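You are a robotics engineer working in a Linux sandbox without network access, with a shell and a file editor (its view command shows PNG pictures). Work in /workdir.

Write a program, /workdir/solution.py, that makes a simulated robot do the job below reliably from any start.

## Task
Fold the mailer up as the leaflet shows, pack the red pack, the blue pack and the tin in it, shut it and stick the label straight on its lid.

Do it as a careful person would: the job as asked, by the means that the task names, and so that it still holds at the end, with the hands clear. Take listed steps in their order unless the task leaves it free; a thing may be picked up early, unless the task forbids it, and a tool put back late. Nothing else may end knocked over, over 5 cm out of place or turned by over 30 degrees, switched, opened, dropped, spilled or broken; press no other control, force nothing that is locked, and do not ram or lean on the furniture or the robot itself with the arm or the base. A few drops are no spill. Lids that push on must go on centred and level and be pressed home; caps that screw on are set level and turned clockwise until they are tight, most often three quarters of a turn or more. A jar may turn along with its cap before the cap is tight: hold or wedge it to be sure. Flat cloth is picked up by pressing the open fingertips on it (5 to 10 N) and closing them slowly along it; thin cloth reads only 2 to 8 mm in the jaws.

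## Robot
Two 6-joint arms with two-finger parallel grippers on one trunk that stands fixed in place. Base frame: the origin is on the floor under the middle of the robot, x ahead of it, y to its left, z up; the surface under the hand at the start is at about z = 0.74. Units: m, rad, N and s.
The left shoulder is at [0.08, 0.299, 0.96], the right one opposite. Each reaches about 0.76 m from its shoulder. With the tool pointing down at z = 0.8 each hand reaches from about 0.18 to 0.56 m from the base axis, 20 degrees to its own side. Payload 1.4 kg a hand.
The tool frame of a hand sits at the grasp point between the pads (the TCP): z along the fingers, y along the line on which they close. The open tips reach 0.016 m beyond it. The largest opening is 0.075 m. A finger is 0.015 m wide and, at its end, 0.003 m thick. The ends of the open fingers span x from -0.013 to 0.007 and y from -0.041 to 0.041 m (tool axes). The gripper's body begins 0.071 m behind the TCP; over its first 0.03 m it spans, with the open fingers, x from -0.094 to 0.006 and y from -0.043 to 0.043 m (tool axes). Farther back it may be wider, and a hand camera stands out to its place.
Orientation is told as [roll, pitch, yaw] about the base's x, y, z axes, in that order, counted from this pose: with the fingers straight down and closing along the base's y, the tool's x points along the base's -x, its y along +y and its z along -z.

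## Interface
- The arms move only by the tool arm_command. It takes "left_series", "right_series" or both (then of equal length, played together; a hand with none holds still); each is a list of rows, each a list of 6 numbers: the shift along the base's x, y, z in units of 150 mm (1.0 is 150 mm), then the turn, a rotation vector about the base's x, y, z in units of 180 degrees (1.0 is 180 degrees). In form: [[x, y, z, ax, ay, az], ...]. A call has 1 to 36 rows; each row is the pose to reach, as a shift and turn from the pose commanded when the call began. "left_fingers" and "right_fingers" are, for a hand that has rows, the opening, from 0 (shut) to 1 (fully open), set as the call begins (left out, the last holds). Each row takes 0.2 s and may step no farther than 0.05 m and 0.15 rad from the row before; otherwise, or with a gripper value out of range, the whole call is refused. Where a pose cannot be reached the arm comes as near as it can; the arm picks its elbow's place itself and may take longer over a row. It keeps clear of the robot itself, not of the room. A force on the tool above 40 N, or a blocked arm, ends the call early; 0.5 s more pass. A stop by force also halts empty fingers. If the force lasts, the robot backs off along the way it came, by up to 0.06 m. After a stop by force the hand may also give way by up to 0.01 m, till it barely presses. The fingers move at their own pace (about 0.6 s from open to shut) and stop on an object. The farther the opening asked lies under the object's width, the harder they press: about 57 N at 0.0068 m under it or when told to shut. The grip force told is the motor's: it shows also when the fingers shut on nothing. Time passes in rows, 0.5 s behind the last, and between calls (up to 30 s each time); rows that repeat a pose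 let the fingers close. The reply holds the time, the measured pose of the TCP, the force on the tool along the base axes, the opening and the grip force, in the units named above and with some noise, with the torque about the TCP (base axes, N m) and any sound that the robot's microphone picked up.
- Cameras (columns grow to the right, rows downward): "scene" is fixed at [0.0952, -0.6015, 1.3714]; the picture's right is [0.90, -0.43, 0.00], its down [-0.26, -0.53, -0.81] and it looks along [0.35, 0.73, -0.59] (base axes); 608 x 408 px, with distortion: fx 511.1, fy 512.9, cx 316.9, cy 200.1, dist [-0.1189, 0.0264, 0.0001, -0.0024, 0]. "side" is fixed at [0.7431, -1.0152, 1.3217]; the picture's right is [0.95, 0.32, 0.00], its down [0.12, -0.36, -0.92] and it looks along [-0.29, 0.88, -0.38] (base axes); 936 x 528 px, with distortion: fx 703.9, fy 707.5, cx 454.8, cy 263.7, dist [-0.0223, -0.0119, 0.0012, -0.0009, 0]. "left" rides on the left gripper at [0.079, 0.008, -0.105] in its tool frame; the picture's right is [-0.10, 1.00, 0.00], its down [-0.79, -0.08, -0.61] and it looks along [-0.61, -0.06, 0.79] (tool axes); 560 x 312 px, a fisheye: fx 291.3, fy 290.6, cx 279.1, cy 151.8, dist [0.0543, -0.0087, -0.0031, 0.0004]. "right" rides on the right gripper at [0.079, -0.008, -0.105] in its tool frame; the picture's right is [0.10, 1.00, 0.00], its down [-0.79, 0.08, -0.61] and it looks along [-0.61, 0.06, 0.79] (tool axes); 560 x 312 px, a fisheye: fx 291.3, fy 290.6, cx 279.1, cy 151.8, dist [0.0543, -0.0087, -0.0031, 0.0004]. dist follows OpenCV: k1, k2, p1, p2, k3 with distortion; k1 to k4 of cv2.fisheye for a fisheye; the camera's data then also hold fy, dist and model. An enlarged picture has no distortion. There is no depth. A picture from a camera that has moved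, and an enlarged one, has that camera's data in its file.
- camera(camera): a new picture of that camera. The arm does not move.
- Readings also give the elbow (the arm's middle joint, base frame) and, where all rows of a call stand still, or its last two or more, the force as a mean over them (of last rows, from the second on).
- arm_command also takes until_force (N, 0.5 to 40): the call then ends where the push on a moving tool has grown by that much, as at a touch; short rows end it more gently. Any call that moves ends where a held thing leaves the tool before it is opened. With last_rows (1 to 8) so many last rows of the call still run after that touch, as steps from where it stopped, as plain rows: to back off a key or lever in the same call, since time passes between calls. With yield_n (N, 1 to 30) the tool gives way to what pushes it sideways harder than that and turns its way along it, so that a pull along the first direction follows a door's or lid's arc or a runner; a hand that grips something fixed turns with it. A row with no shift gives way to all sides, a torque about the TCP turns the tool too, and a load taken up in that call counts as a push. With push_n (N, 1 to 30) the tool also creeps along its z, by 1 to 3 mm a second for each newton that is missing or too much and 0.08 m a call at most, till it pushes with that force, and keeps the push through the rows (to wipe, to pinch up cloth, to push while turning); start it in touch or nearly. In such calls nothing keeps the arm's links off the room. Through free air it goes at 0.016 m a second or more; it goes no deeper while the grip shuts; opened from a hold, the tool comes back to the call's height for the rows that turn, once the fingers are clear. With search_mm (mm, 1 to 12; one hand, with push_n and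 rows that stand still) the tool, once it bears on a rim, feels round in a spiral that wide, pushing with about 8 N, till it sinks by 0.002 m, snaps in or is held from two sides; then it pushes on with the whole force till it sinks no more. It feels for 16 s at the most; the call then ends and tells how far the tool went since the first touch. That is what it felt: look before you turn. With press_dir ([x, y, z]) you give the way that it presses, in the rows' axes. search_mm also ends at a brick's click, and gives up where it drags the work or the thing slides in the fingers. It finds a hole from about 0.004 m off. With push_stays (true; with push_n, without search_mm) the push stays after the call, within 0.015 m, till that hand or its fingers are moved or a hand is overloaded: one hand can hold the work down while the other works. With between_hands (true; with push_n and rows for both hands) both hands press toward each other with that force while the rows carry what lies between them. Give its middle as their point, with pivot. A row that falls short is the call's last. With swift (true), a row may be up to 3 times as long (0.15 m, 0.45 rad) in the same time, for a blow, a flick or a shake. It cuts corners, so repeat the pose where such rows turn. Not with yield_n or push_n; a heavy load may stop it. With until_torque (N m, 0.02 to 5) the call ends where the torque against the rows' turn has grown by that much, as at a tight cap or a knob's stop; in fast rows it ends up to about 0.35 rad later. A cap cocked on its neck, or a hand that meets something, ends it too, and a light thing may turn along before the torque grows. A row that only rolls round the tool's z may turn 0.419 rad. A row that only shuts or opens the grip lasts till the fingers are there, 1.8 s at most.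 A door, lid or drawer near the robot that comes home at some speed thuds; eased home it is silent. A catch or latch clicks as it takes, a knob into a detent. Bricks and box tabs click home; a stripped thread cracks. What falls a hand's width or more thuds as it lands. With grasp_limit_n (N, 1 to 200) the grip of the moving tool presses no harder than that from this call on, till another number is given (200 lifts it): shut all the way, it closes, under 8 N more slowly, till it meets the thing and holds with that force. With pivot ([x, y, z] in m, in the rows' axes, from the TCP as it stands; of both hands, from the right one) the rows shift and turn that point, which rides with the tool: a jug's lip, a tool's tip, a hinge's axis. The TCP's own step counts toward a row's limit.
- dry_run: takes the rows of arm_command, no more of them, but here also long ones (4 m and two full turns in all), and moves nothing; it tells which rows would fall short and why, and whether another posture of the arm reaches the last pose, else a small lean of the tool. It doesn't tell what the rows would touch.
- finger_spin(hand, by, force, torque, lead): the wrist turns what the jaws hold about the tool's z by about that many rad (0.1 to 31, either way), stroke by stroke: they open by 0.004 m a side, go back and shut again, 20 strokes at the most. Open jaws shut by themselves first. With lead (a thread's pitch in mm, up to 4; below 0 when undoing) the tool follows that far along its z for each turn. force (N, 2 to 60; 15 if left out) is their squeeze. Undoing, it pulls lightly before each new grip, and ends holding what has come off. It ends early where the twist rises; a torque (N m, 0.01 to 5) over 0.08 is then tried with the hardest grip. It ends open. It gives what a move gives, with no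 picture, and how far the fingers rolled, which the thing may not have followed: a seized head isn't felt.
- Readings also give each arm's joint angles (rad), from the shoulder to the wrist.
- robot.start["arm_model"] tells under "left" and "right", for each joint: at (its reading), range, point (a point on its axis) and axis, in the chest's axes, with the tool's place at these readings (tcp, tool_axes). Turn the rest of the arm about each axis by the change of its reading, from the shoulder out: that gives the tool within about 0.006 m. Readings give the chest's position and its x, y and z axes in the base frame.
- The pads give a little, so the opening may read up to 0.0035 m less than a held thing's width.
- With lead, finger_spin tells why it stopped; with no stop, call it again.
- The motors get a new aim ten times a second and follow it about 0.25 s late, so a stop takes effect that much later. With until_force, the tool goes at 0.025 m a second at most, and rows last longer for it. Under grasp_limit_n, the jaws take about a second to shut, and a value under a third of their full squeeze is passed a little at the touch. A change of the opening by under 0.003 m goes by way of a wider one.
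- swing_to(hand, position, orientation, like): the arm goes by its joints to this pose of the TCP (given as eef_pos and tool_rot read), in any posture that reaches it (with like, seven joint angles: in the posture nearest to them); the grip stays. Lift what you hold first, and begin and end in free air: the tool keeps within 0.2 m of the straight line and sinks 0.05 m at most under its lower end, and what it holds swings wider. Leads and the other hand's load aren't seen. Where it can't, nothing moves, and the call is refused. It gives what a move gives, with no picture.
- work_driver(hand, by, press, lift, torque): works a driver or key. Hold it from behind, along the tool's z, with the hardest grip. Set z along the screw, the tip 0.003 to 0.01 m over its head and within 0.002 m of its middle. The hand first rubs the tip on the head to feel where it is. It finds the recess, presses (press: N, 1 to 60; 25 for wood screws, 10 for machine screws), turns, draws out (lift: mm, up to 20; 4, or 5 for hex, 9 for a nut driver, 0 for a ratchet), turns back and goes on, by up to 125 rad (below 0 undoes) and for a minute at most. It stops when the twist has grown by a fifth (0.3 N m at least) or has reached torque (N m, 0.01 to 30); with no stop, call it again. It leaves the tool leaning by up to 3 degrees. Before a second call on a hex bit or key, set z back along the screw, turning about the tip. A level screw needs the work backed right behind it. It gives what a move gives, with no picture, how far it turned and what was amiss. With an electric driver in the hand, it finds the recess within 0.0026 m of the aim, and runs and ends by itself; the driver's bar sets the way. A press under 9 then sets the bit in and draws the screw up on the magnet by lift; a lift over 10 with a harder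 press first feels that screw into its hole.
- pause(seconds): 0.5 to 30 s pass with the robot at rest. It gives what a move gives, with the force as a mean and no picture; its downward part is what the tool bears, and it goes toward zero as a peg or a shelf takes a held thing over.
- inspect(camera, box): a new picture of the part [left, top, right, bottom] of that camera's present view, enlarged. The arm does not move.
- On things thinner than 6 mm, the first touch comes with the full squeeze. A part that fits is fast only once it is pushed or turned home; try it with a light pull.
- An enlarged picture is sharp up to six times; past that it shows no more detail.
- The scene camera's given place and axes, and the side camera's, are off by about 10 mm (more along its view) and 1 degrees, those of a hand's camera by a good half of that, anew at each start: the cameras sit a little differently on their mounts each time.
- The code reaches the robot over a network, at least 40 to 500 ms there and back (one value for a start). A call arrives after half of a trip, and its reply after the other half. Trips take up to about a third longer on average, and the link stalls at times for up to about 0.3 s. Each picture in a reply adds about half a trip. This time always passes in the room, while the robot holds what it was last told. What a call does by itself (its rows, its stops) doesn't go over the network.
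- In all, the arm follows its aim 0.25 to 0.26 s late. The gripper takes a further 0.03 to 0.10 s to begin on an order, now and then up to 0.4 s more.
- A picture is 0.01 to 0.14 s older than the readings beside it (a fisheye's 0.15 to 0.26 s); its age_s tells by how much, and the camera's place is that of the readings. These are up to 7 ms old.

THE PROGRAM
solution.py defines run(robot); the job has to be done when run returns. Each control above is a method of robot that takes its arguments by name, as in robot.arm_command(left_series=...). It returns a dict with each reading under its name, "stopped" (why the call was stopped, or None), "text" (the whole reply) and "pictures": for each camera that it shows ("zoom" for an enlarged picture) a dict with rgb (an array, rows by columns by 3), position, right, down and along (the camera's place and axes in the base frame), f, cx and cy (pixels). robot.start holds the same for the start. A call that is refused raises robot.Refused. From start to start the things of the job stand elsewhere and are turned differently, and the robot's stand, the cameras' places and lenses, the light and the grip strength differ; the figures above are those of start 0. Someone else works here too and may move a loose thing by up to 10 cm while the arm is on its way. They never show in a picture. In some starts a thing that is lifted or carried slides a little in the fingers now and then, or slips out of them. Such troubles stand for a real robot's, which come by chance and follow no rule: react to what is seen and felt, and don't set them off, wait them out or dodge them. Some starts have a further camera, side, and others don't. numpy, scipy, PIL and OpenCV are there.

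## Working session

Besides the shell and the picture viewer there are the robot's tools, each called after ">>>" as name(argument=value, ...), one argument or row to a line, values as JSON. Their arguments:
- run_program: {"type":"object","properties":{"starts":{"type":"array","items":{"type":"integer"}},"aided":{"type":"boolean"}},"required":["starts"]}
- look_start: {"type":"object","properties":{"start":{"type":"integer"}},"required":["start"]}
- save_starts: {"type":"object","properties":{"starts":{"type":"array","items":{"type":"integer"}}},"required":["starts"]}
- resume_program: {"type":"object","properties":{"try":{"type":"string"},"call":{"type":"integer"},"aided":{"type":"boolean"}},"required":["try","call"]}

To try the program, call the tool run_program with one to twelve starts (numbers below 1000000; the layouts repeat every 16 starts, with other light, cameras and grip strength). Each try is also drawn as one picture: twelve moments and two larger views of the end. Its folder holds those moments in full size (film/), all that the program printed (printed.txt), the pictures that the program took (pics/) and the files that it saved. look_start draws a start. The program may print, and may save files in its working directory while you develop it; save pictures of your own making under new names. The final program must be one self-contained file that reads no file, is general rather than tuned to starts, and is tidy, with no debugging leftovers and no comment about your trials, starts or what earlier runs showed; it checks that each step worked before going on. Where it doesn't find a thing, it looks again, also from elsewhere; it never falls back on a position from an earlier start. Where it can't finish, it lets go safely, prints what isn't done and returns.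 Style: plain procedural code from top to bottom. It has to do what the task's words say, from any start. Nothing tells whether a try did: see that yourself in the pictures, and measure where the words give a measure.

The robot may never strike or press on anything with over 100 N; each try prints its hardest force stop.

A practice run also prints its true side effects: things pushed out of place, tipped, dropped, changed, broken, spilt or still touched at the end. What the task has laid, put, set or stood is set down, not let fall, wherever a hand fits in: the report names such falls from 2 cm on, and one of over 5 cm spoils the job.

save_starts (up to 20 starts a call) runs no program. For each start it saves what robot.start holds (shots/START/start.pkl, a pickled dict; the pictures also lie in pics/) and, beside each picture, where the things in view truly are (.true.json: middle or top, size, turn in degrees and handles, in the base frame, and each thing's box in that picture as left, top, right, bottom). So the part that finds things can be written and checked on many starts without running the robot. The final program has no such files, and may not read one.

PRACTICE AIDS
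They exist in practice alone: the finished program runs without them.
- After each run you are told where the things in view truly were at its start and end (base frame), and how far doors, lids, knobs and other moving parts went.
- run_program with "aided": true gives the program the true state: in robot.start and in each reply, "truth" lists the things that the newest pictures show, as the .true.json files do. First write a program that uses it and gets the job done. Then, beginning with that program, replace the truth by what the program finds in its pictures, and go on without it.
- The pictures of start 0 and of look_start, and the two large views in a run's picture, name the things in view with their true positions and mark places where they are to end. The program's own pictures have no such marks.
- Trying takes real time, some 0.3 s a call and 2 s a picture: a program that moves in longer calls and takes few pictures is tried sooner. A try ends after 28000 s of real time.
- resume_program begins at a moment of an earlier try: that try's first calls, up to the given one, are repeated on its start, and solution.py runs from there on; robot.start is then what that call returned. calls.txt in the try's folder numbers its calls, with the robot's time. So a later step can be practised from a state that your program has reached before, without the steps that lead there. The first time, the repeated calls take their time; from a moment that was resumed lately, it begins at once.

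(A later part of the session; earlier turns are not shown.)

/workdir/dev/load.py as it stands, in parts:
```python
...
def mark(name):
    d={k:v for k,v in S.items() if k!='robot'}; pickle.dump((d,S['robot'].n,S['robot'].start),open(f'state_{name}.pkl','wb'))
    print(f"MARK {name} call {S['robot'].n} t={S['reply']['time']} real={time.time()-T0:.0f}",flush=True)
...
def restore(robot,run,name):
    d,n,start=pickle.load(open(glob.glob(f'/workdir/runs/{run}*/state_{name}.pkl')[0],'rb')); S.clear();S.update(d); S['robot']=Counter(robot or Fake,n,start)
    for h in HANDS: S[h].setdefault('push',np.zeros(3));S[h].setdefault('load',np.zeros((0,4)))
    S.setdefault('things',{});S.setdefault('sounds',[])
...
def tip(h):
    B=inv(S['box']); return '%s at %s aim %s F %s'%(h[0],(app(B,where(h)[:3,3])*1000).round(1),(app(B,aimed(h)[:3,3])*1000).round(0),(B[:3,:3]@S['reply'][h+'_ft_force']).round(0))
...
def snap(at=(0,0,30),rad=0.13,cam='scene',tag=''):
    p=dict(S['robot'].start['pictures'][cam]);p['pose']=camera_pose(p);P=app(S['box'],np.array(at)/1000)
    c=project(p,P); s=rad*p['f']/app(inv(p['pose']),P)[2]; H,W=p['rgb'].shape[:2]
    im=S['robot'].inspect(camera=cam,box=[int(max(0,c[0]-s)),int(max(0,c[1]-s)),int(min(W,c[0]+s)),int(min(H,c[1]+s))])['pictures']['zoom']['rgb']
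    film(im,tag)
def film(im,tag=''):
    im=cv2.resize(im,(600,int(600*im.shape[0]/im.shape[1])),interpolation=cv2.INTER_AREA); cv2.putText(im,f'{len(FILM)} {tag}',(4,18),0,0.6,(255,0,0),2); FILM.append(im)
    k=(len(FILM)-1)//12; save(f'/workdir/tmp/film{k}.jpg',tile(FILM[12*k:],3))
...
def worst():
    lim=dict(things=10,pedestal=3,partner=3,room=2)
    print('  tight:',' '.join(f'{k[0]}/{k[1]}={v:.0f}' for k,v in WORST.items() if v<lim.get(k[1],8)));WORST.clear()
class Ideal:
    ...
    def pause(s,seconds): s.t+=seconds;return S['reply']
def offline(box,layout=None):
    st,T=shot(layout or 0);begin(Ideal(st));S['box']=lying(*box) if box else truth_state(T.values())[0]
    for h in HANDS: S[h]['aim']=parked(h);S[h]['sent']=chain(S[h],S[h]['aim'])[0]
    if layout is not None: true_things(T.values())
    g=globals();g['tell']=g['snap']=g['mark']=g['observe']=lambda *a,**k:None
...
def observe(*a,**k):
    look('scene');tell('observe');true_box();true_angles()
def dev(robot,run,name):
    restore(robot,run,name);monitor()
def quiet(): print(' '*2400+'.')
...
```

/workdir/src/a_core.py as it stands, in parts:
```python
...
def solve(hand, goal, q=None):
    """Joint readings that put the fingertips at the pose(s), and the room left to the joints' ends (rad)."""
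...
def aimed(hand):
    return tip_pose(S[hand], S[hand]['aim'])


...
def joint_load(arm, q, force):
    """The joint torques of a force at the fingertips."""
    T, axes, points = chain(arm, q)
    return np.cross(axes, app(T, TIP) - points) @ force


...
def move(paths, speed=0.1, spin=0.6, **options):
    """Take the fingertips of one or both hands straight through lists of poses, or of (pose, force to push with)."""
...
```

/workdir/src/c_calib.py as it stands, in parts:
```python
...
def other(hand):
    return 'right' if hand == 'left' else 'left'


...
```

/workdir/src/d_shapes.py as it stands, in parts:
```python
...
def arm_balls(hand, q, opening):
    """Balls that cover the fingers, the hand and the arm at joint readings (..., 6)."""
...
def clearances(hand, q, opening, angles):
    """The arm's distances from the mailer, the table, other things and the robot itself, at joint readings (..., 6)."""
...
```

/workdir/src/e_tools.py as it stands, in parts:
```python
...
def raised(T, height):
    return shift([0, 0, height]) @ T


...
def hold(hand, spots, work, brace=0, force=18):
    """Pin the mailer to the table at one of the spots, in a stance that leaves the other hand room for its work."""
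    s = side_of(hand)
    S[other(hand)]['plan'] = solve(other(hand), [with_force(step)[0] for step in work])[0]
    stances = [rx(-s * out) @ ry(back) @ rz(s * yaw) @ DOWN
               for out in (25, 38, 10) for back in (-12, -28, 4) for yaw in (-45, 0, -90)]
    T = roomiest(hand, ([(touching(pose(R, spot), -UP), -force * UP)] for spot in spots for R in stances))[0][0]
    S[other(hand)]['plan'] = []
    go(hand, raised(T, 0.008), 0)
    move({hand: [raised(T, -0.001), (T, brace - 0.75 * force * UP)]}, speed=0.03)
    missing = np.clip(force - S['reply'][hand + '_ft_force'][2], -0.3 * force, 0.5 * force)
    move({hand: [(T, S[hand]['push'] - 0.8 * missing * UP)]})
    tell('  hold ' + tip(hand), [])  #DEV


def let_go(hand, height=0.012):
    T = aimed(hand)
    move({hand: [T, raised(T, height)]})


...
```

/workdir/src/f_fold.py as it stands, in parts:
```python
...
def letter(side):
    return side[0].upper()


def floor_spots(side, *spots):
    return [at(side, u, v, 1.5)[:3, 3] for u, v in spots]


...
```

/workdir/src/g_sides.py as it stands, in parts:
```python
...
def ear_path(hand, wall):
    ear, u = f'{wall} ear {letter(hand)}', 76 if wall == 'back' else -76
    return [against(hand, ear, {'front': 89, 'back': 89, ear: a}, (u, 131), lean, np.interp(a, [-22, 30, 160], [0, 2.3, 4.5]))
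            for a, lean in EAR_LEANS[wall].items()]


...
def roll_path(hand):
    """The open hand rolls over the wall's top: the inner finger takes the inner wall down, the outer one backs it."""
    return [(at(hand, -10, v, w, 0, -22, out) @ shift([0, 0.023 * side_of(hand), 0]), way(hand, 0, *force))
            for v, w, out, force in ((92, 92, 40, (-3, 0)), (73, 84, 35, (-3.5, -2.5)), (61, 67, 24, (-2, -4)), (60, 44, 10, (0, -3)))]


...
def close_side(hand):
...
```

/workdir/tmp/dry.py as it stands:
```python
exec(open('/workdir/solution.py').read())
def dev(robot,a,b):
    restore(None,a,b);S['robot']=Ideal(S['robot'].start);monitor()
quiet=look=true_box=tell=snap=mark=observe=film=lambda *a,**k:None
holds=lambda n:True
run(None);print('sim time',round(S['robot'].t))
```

View /workdir/tmp/film0.jpg

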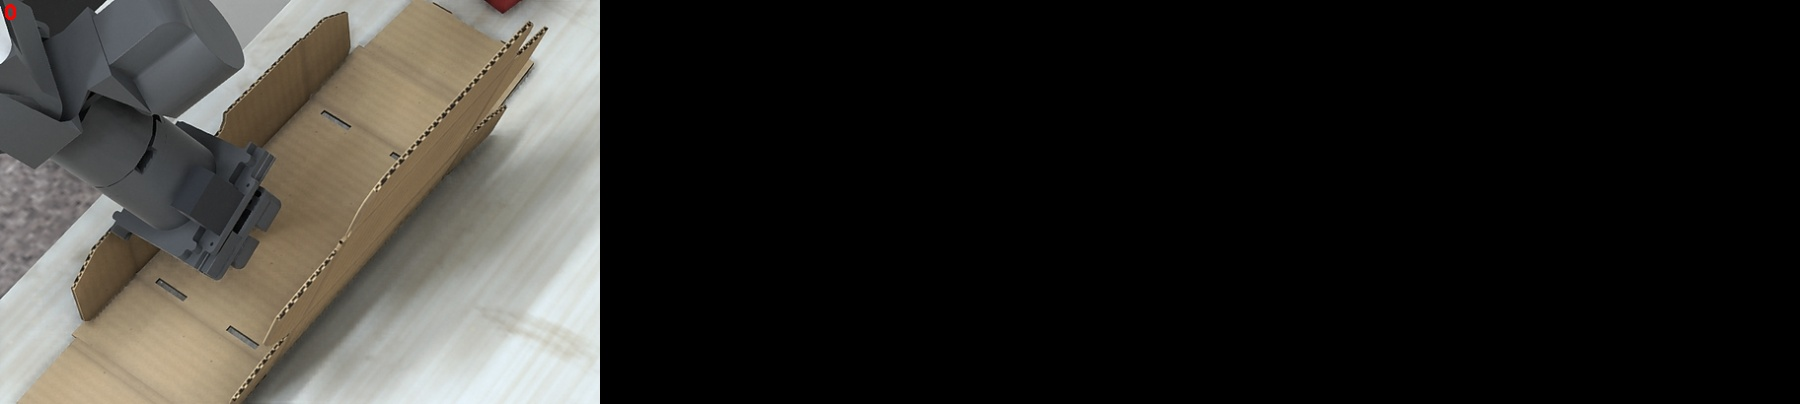

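```bash
cd /workdir; cat > tmp/w.py <<'E'
exec(open('/workdir/dev/load.py').read())
restore(None,'046_start12','front');S['robot']=Ideal(S['robot'].start);tell=lambda *a:0
hand='left'
work = ear_path(hand, 'front')[4:] + ear_path(hand, 'back')[4:] + roll_path(hand)[2:]
hold(other(hand), floor_spots(hand, (-15, 0), (-15, -15), (-15, -30)), work, force=20)
a=S['right'];
for f in(0,15):
    q=a['aim']+joint_load(a,a['aim'],-f*UP)/STIFFNESS;print(np.degrees(q),{k:round(v*1000) for k,v in clearances('right',q,0,S['angles']).items()})
    b=arm_balls('right',q,0);print(b[0][-18],np.linalg.norm(b[0][-15:]-b[0][-18],axis=1)-b[1][-15:]-.022)
    l=arm_balls('left',S['left']['aim'],S['left']['opening']);D=np.linalg.norm(b[0][:,None]-l[0],axis=2)-b[1][:,None]-l[1];i,j=np.unravel_index(D.argmin(),D.shape);print(D.min(),i-len(D),j-len(D),b[0][i],l[0][j])
print(b[0][-17:].T)
E
python3 tmp/w.py; grep -l "robot's body" runs/*/printed.txt
```

```text
[ 54.23  38.96 114.72 -10.68  97.56  55.02] {'mailer': 1, 'body': 4, 'table': 4, 'things': 145, 'pedestal': 13, 'partner': 95}
[0.2  0.06 0.82] [0.11 0.14 0.17 0.21 0.25 0.28 0.31 0.34 0.34 0.33 0.32 0.31 0.31 0.32 0.33]
0.10981299879859059 -16 -41 [0.33 0.06 0.95] [0.34 0.2  1.03]
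[ 54.23  44.28 118.38  -5.12  98.32  53.36] {'mailer': -22, 'body': -22, 'table': -60, 'things': 131, 'pedestal': 21, 'partner': 147}
[0.17 0.01 0.78] [0.11 0.14 0.17 0.21 0.24 0.28 0.31 0.34 0.34 0.32 0.31 0.3  0.29 0.29 0.3 ]
0.16194657364913456 -16 -41 [0.31 0.04 0.89] [0.34 0.2  1.03]
[[ 0.3   0.31  0.26  0.25  0.25  0.24  0.23  0.23  0.22  0.21  0.18  0.16  0.14  0.13  0.11  0.09  0.07]
 [ 0.02  0.04 -0.03 -0.04 -0.05 -0.06 -0.06 -0.07 -0.08 -0.09 -0.13 -0.16 -0.18 -0.21 -0.23 -0.26 -0.28]
 [ 0.88  0.89  0.93  0.97  1.    1.03  1.07  1.1   1.13  1.17  1.15  1.12  1.08  1.05  1.02  0.99  0.96]]
runs/007_start10/printed.txt
runs/011_start12/printed.txt
runs/013_start12/printed.txt
runs/024_start12/printed.txt
runs/025_start12/printed.txt
runs/040_start12/printed.txt
runs/043_start12/printed.txt
runs/044_start12/printed.txt
runs/048_start12/printed.txt
```

```bash
cd /workdir; ls runs/048_start12/film | tail -3; python3 -c "
import cv2
im=cv2.imread('runs/048_start12/film.png');cv2.imwrite('tmp/a.jpg',im[600:])"
```

```text
09_254s.png
10_270s.png
11_296s.png
```

View /workdir/tmp/a.jpg

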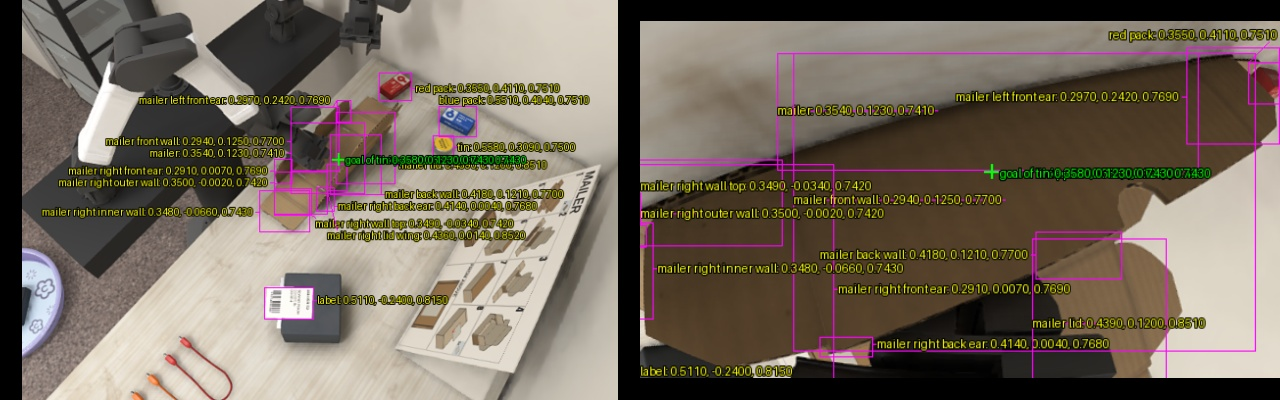

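```bash
cd /workdir; sed -i 's/^PEDESTAL = .*/PEDESTAL = (shift([0.05, 0, 0.685]), np.array([0.1, 0.45, 0.2]))/' src/d_shapes.py; cat > solution.py <<'E'
exec(open('/workdir/dev/load.py').read())
def run(robot):
    dev(robot,'046_start12','front')
    try:
        try:
            T=at('right',-15,0,4,0,-12,25);go('right',raised(T,.008),0);move({'right':[T,(T,-18*UP)]},speed=.03)
        except Trouble as e: print(tip('right'))
        S['reply']=S['robot'].pause(seconds=1);print(tip('right'))
        move({'right':[aimed('right')]});print(tip('right'));let_go('right',.03);print(tip('right'))
        if np.linalg.norm(lag('right'))>.02: return
        close_side('left');observe();snap();mark('left')
    except Trouble as e: print('TROUBLE',STEP,e);snap()
    worst();quiet()
E
sed -i "s/def quiet(): .*/def quiet(): print(' '*1500+'.')/" dev/load.py; python3 tmp/dry.py
```

```text
r at [-14.    3.3   7.2] aim [-15.  -0.   4.] F [ 0.  0. 18.]
r at [-15.2  -0.3   3.8] aim [-15.  -0.   4.] F [0. 0. 0.]
r at [-15.3  -0.4  33.7] aim [-15.  -0.  34.] F [0. 0. 0.]
   plan side hold left -1 [ 0.36  0.12 -1.61]
   roomiest side hold right -3
  tight: front ear l/pedestal=-4 back ear l/partner=-13
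sim time 84
```

```bash
cd /workdir; cat > tmp/w.py <<'E'
exec(open('/workdir/dev/load.py').read())
G=np.array(list(product((-15,0),(0,15,30),(30,0,-30,-60,-90,-120),(-24,-12,0,12),(25,33,41,50))));res=[]
for hand,b,done in[('left',(.38,.1,0),0),('left',(.42,.05,5),1),('right',(.38,.1,0),1),('right',(.42,.15,-5),0)]:
    offline(b);o=other(hand);S['angles']=dict(front=85,back=85)
    if done: S['angles'].update({f'{k} {letter(o)}':90 for k in('outer','top','inner','front ear','back ear')})
    work = ear_path(hand, 'front')[4:] + ear_path(hand, 'back')[3:] + roll_path(hand)[2:]
    S[hand]['opening']=0;S[hand]['plan']=[(lambda q:q+joint_load(S[hand],q,f)/STIFFNESS)(solve(hand,T)[0]) for T,f in work]
    q,r=solve(o,[at(o,g[0],g[1],4,*g[2:]) for g in G]);t=q+np.array([joint_load(S[o],x,-20*UP) for x in q])/STIFFNESS
    c=clearances(o,np.array([q,t]),0,S['angles']);res.append([.1*r,c['body'][0]+.004,c['pedestal'].min(0),c['partner'].min(0)+.005])
R=np.min(res,0).T*1000
for v in(0,15,30):
  for k in [k for k in np.argsort(-R.min(1)) if G[k,1]==v][:4]: print(G[k],R[k])
E
python3 tmp/w.py
```

```text
[  0   0   0 -24  33] [63.84  5.31 11.1   6.94]
[  0   0  30 -24  25] [62.96  1.47 23.71  4.3 ]
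[-15   0  30 -24  25] [57.66 -0.69 10.09  8.45]
[-15   0  30 -12  25] [67.49 -2.2  40.33  3.45]
[  0  15   0 -24  25] [66.89  6.71 12.88  5.45]
[  0  15  30 -24  25] [62.02 -0.37 23.58 15.01]
[ -15   15 -120  -12   33] [25.26  4.68 49.57 -0.47]
[-15  15  30 -24  25] [55.75 -0.69  9.94 18.43]
[  0  30   0 -24  25] [65.    2.7  13.27 18.4 ]
[  0  30 -30 -24  33] [60.51  2.72 17.36  2.19]
[ -15   30 -120  -12   33] [19.76  4.68 49.72  1.89]
[-15  30 -90   0  50] [38.93  1.85 92.42  3.96]
```

```bash
cd /workdir; sed -i 's/for out in (25, 38, 10) for back in (-12, -28, 4) for yaw in (-45, 0, -90)/for out in (25, 34, 10) for back in (-12, -22, 3) for yaw in (-45, 0, 22, -90)/' src/e_tools.py; sed -i 's/floor_spots(hand, (-15, 0), (-15, -15), (-15, -30))/floor_spots(hand, (0, -5), (0, -22))/' src/g_sides.py; python3 tmp/dry.py | tail -4
```

```text
   plan side hold left -1 [ 0.36  0.12 -1.61]
   roomiest side hold right 0
  tight: front ear l/pedestal=-4 side pry r/pedestal=3
sim time 86
```

>>> resume_program(
  try="046_start12",
  call=137,
  aided=true,
)

```text
start 12: the program ran to its end; ended at 371 s after 36 calls; force stops 1, the hardest at 40 N; side effects: mailer left front ear is still touched; picture: runs/049_start12/film.png
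truly, at the start (base frame, m): mailer middle [0.352, 0.043, 0.741], turned -74.0 degrees; red pack middle [0.355, 0.411, 0.751], turned -101.0 degrees; mailer inside top [0.356, 0.044, 0.743], turned -74.0 degrees; blue pack middle [0.44, 0.308, 0.751], turned 23.0 degrees; tin middle [0.558, 0.309, 0.75], turned 139.0 degrees; label middle [0.511, -0.24, 0.815], turned -55.0 degrees; mailer right front ear middle [0.304, -0.093, 0.741], turned to -0.0 degrees (shut 90.0, open 0.0); mailer front wall middle [0.27, 0.02, 0.741], turned to 0.0 degrees (shut 90.0, open 0.0); mailer right outer wall middle [0.387, -0.077, 0.741], turned to -0.0 degrees (shut 90.0, open 0.0); mailer right wall top middle [0.396, -0.108, 0.741], turned to 0.0 degrees (shut 90.0, open 0.0); mailer right inner wall middle [0.404, -0.139, 0.741], turned to 0.0 degrees (shut 90.0, open 0.0); mailer left inner wall middle [0.3, 0.225, 0.741], turned to 0.0 degrees (shut 90.0, open 0.0); mailer left wall top middle [0.309, 0.194, 0.741], turned to 0.0 degrees (shut 90.0, open 0.0); mailer left front ear middle [0.239, 0.133, 0.741], turned to -0.0 degrees (shut 90.0, open 0.0); mailer left outer wall middle [0.318, 0.163, 0.741], turned to -0.0 degrees (shut 90.0, open 0.0); mailer right back ear middle [0.465, -0.046, 0.741], turned to 0.0 degrees (shut 90.0, open 0.0)
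truly, at the end (base frame, m): mailer middle [0.356, 0.125, 0.742], turned -91.0 degrees; red pack middle [0.355, 0.411, 0.751], turned -101.0 degrees; mailer inside top [0.36, 0.125, 0.743], turned -91.0 degrees; blue pack middle [0.551, 0.404, 0.751], turned 0.0 degrees; tin middle [0.558, 0.309, 0.75], turned 139.0 degrees; label middle [0.511, -0.24, 0.815], turned -55.0 degrees; mailer left front ear middle [0.314, 0.218, 0.776], turned to 90.6 degrees (shut 90.0, open 0.0); mailer left outer wall middle [0.358, 0.25, 0.742], turned to 0.0 degrees (shut 90.0, open 0.0); mailer front wall middle [0.289, 0.126, 0.768], turned to 68.2 degrees (shut 90.0, open 0.0); mailer left back ear middle [0.402, 0.215, 0.777], turned to 93.5 degrees (shut 90.0, open 0.0); mailer left wall top middle [0.359, 0.282, 0.742], turned to 3.6 degrees (shut 90.0, open 0.0); mailer back wall middle [0.424, 0.123, 0.768], turned to 66.3 degrees (shut 90.0, open 0.0); mailer right outer wall middle [0.353, 0.0, 0.742], turned to 0.7 degrees (shut 90.0, open 0.0); mailer left inner wall middle [0.36, 0.314, 0.744], turned to 1.0 degrees (shut 90.0, open 0.0); mailer right front ear middle [0.287, 0.009, 0.767], turned to 1.3 degrees (shut 90.0, open 0.0); mailer right back ear middle [0.422, 0.006, 0.767], turned to -1.2 degrees (shut 90.0, open 0.0)
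truly, parts that move: mailer right front ear turns from 90 (shut) to 0 (open) degrees: -0 at the start, -0 to 1.4 on the way, 1.3 at the end; mailer front wall turns from 90 (shut) to 0 (open) degrees: 0 at the start, 0 to 82.6 on the way, 68.2 at the end; mailer right outer wall turns from 90 (shut) to 0 (open) degrees: -0 at the start, -0 to 0.7 on the way, 0.7 at the end; mailer right wall top turns from 90 (shut) to 0 (open) degrees: 0 at the start, 0 to 0.1 on the way, 0.1 at the end; mailer right inner wall turns from 90 (shut) to 0 (open) degrees: 0 at the start, 0 to 0 on the way, 0 at the end; mailer left inner wall turns from 90 (shut) to 0 (open) degrees: 0 at the start, -0.1 to 12.6 on the way, 1 at the end; mailer left wall top turns from 90 (shut) to 0 (open) degrees: 0 at the start, 0 to 12.9 on the way, 3.6 at the end; mailer left front ear turns from 90 (shut) to 0 (open) degrees: -0 at the start, -2.5 to 172 on the way, 90.6 at the end
58.] F [ 1. -0. -2.] box d(1 4 -0.2) z741 tilt 0 {'outer L': 0, 'top L': 4, 'inner L': 1}
  roll l at [-17.7  85.7  34.2] aim [-10.  83.  40.] F [-0.  0. -0.] box d(1 4 -0.2) z741 tilt 0 {'outer L': 0, 'top L': 4, 'inner L': 1}
  down l at [-18.3  86.7  16. ] aim [-10.  84.  22.] F [-2.  1.  1.] box d(1 4 -0.2) z741 tilt 0 {'outer L': 0, 'top L': 4, 'inner L': 1}
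   [call 172] {'stopped': 'stopped in row 3 (right hand): the force on the tool passed its limit at 40 N (the readings are from after the stop); the commanded pose is now the measured one', 'stops so far': '1, the hardest at 40 N', 'stopped in row 3 (right hand)': 'the force on the tool passed its limit at 40 N (the readings are from after the stop); the commanded pose is now the measured one'}
TROUBLE ['side roll'] the arm stopped (stopped in row 3 (right hand): the force on the tool passed its limit at 40 N (the readings are from after the stop); the commanded pose is now the measured one)
  tight: front ear l/pedestal=-4
                                                                                                                                                                                                                                                                                                                                                                                                                                                                                                                                                                                                                                                                                                                                                                                                                                                                                                                                                                                                                                                                                                                                                                                                                                                                                                                                                                                                                                                                                                                                                            .
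```

```bash
cd /workdir; ./log
```

```text
r at [-19.3 -0.9 2.7] aim [-15 -0 4] F [0 -4 23]
r at [-18.6 -1.6 3.9] aim [-15 -0 4] F [-2 -2 2]
r at [-16.9 -1.5 29 ] aim [-15 -0 34] F [-0 -1 -1]
 plan side hold left -1 [0.36 0.12 -1.61]
 roomiest side hold right 0
 hold r at [0.4 -21.8 2.5] aim [-0 -22 4] F [-3 -4 20] box d(-0 3 -0.2) {}
 ear l at [-49.7 53.5 18.6] aim [-37 59 20] F [0 0 1] box d(-0 3 -0.2) {front:67 back:76 feL:172 beL:-4 top L:1 feR:1 beR:-1}
 ear l at [55.2 52 32.1] aim [39 58 20] F [-1 1 1] box d(-0 4 -0.5) {front:67 back:65 feL:99 beL:162 top L:1 feR:1}
MARK earsL call 154 t=339.3 real=78
 engaged 0.5 l at [-12.1 221.1 2.2] aim [-10 218 1] F [-2 8 7] box d(1 4 -0.2) {}
 lifted l at [-11.9 171.8 56.7] aim [-10 199 66] F [-1 1 -0] box d(1 4 -0.2) {front:67 back:66 feL:99 beL:94 top L:2 feR:1 beR:-1}
 before wedge l at [-12 223.4 5.2] aim [-10 224 7] F [1 -1 1] box d(1 4 -0.2) {front:67 back:66 feL:99 top L:2 feR:1 beR:-1}
 roll l at [-15.7 97.1 80.3] aim [-10 110 77] F [-0 1 1] box d(1 4 -0.2) {outer L:0 top L:4 inner L:1}
 roll l at [-19.2 81.5 69.2] aim [-10 92 71] F [2 1 -1] box d(1 4 -0.2) {outer L:0 top L:4 inner L:1}
 roll l at [-21.4 79.1 50.6] aim [-10 82 58] F [1 -0 -2] box d(1 4 -0.2) {outer L:0 top L:4 inner L:1}
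 roll l at [-17.7 85.7 34.2] aim [-10 83 40] F [-0 0 -0] box d(1 4 -0.2) {outer L:0 top L:4 inner L:1}
 down l at [-18.3 86.7 16 ] aim [-10 84 22] F [-2 1 1] box d(1 4 -0.2) {outer L:0 top L:4 inner L:1}
 [call 172] {stopped:stopped in row 3 (right hand):the force on the tool passed its limit at 40 N (the readings are from after the stop); the commanded pose is now the measured one stops so far:1 the hardest at 40 N stopped in row
TROUBLE [side roll] the arm stopped (stopped in row 3 (right hand):the force on the tool passed its limit at 40 N (the readings are from after the stop); the commanded pose is now the measured one)
 tight:fel/pedestal=-4
01:52
```

View /workdir/tmp/film0.jpg

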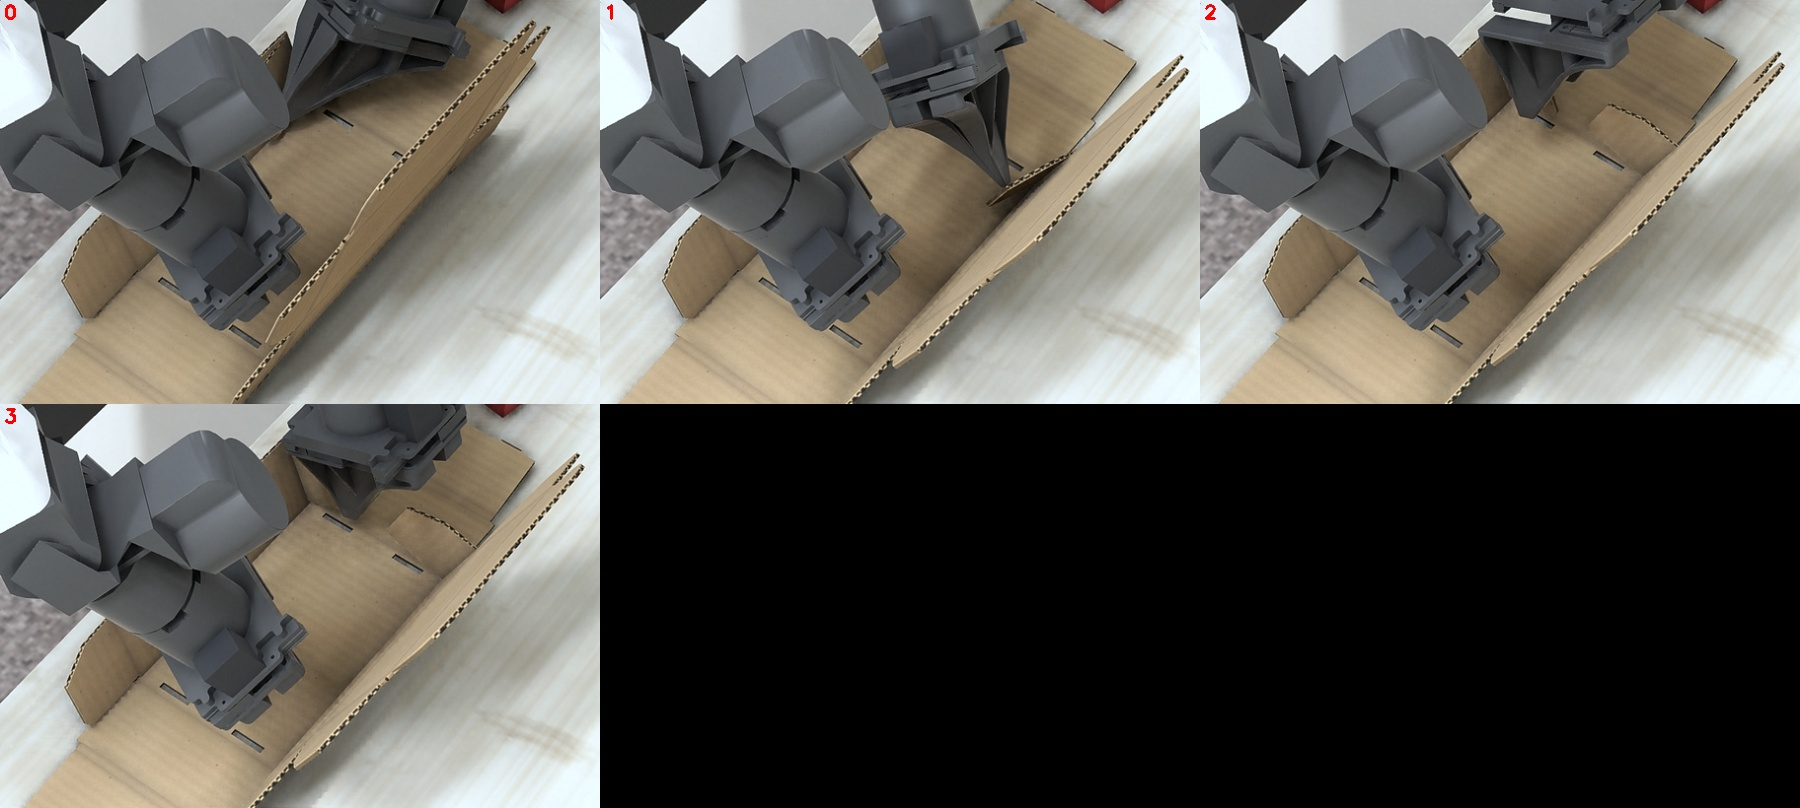

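```bash
cd /workdir; ls; ls src dev tmp | head -150; wc -l src/*.py dev/*.py; cat solution.py
```

```text
all16
bak
dev
last
log
pics
runs
shots
solution.py
src
start0
tmp
dev:
__pycache__
base.py
card.py
load.py
opt.py

src:
a_core.py
b_card.py
c_calib.py
d_shapes.py
e_tools.py
e_wares.py
e_xplan.py
f_fold.py
g_sides.py

tmp:
D12.pkl
a.jpg
a.png
b.png
d2.py
dry.pkl
dry.py
e3.py
ear.py
ear2.py
f1.py
f2.py
f3.py
film0.jpg
geo.py
k.py
k2.py
o1.py
o1.txt
o2.py
o2.txt
ortho.png
ortho.py
plans.jpg
plans.py
plans2.py
s.py
scenes0.png
scenes1.png
stiff.pkl
t.py
v.py
w.py
  337 src/a_core.py
  130 src/b_card.py
  128 src/c_calib.py
   66 src/d_shapes.py
  176 src/e_tools.py
   46 src/e_wares.py
   87 src/e_xplan.py
  157 src/f_fold.py
   89 src/g_sides.py
  111 dev/base.py
   83 dev/card.py
  135 dev/load.py
   36 dev/opt.py
 1581 total
exec(open('/workdir/dev/load.py').read())
def run(robot):
    dev(robot,'046_start12','front')
    try:
        try:
            T=at('right',-15,0,4,0,-12,25);go('right',raised(T,.008),0);move({'right':[T,(T,-18*UP)]},speed=.03)
        except Trouble as e: print(tip('right'))
        S['reply']=S['robot'].pause(seconds=1);print(tip('right'))
        move({'right':[aimed('right')]});print(tip('right'));let_go('right',.03);print(tip('right'))
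        if np.linalg.norm(lag('right'))>.02: return
        close_side('left');observe();snap();mark('left')
    except Trouble as e: print('TROUBLE',STEP,e);snap()
    worst();quiet()
```

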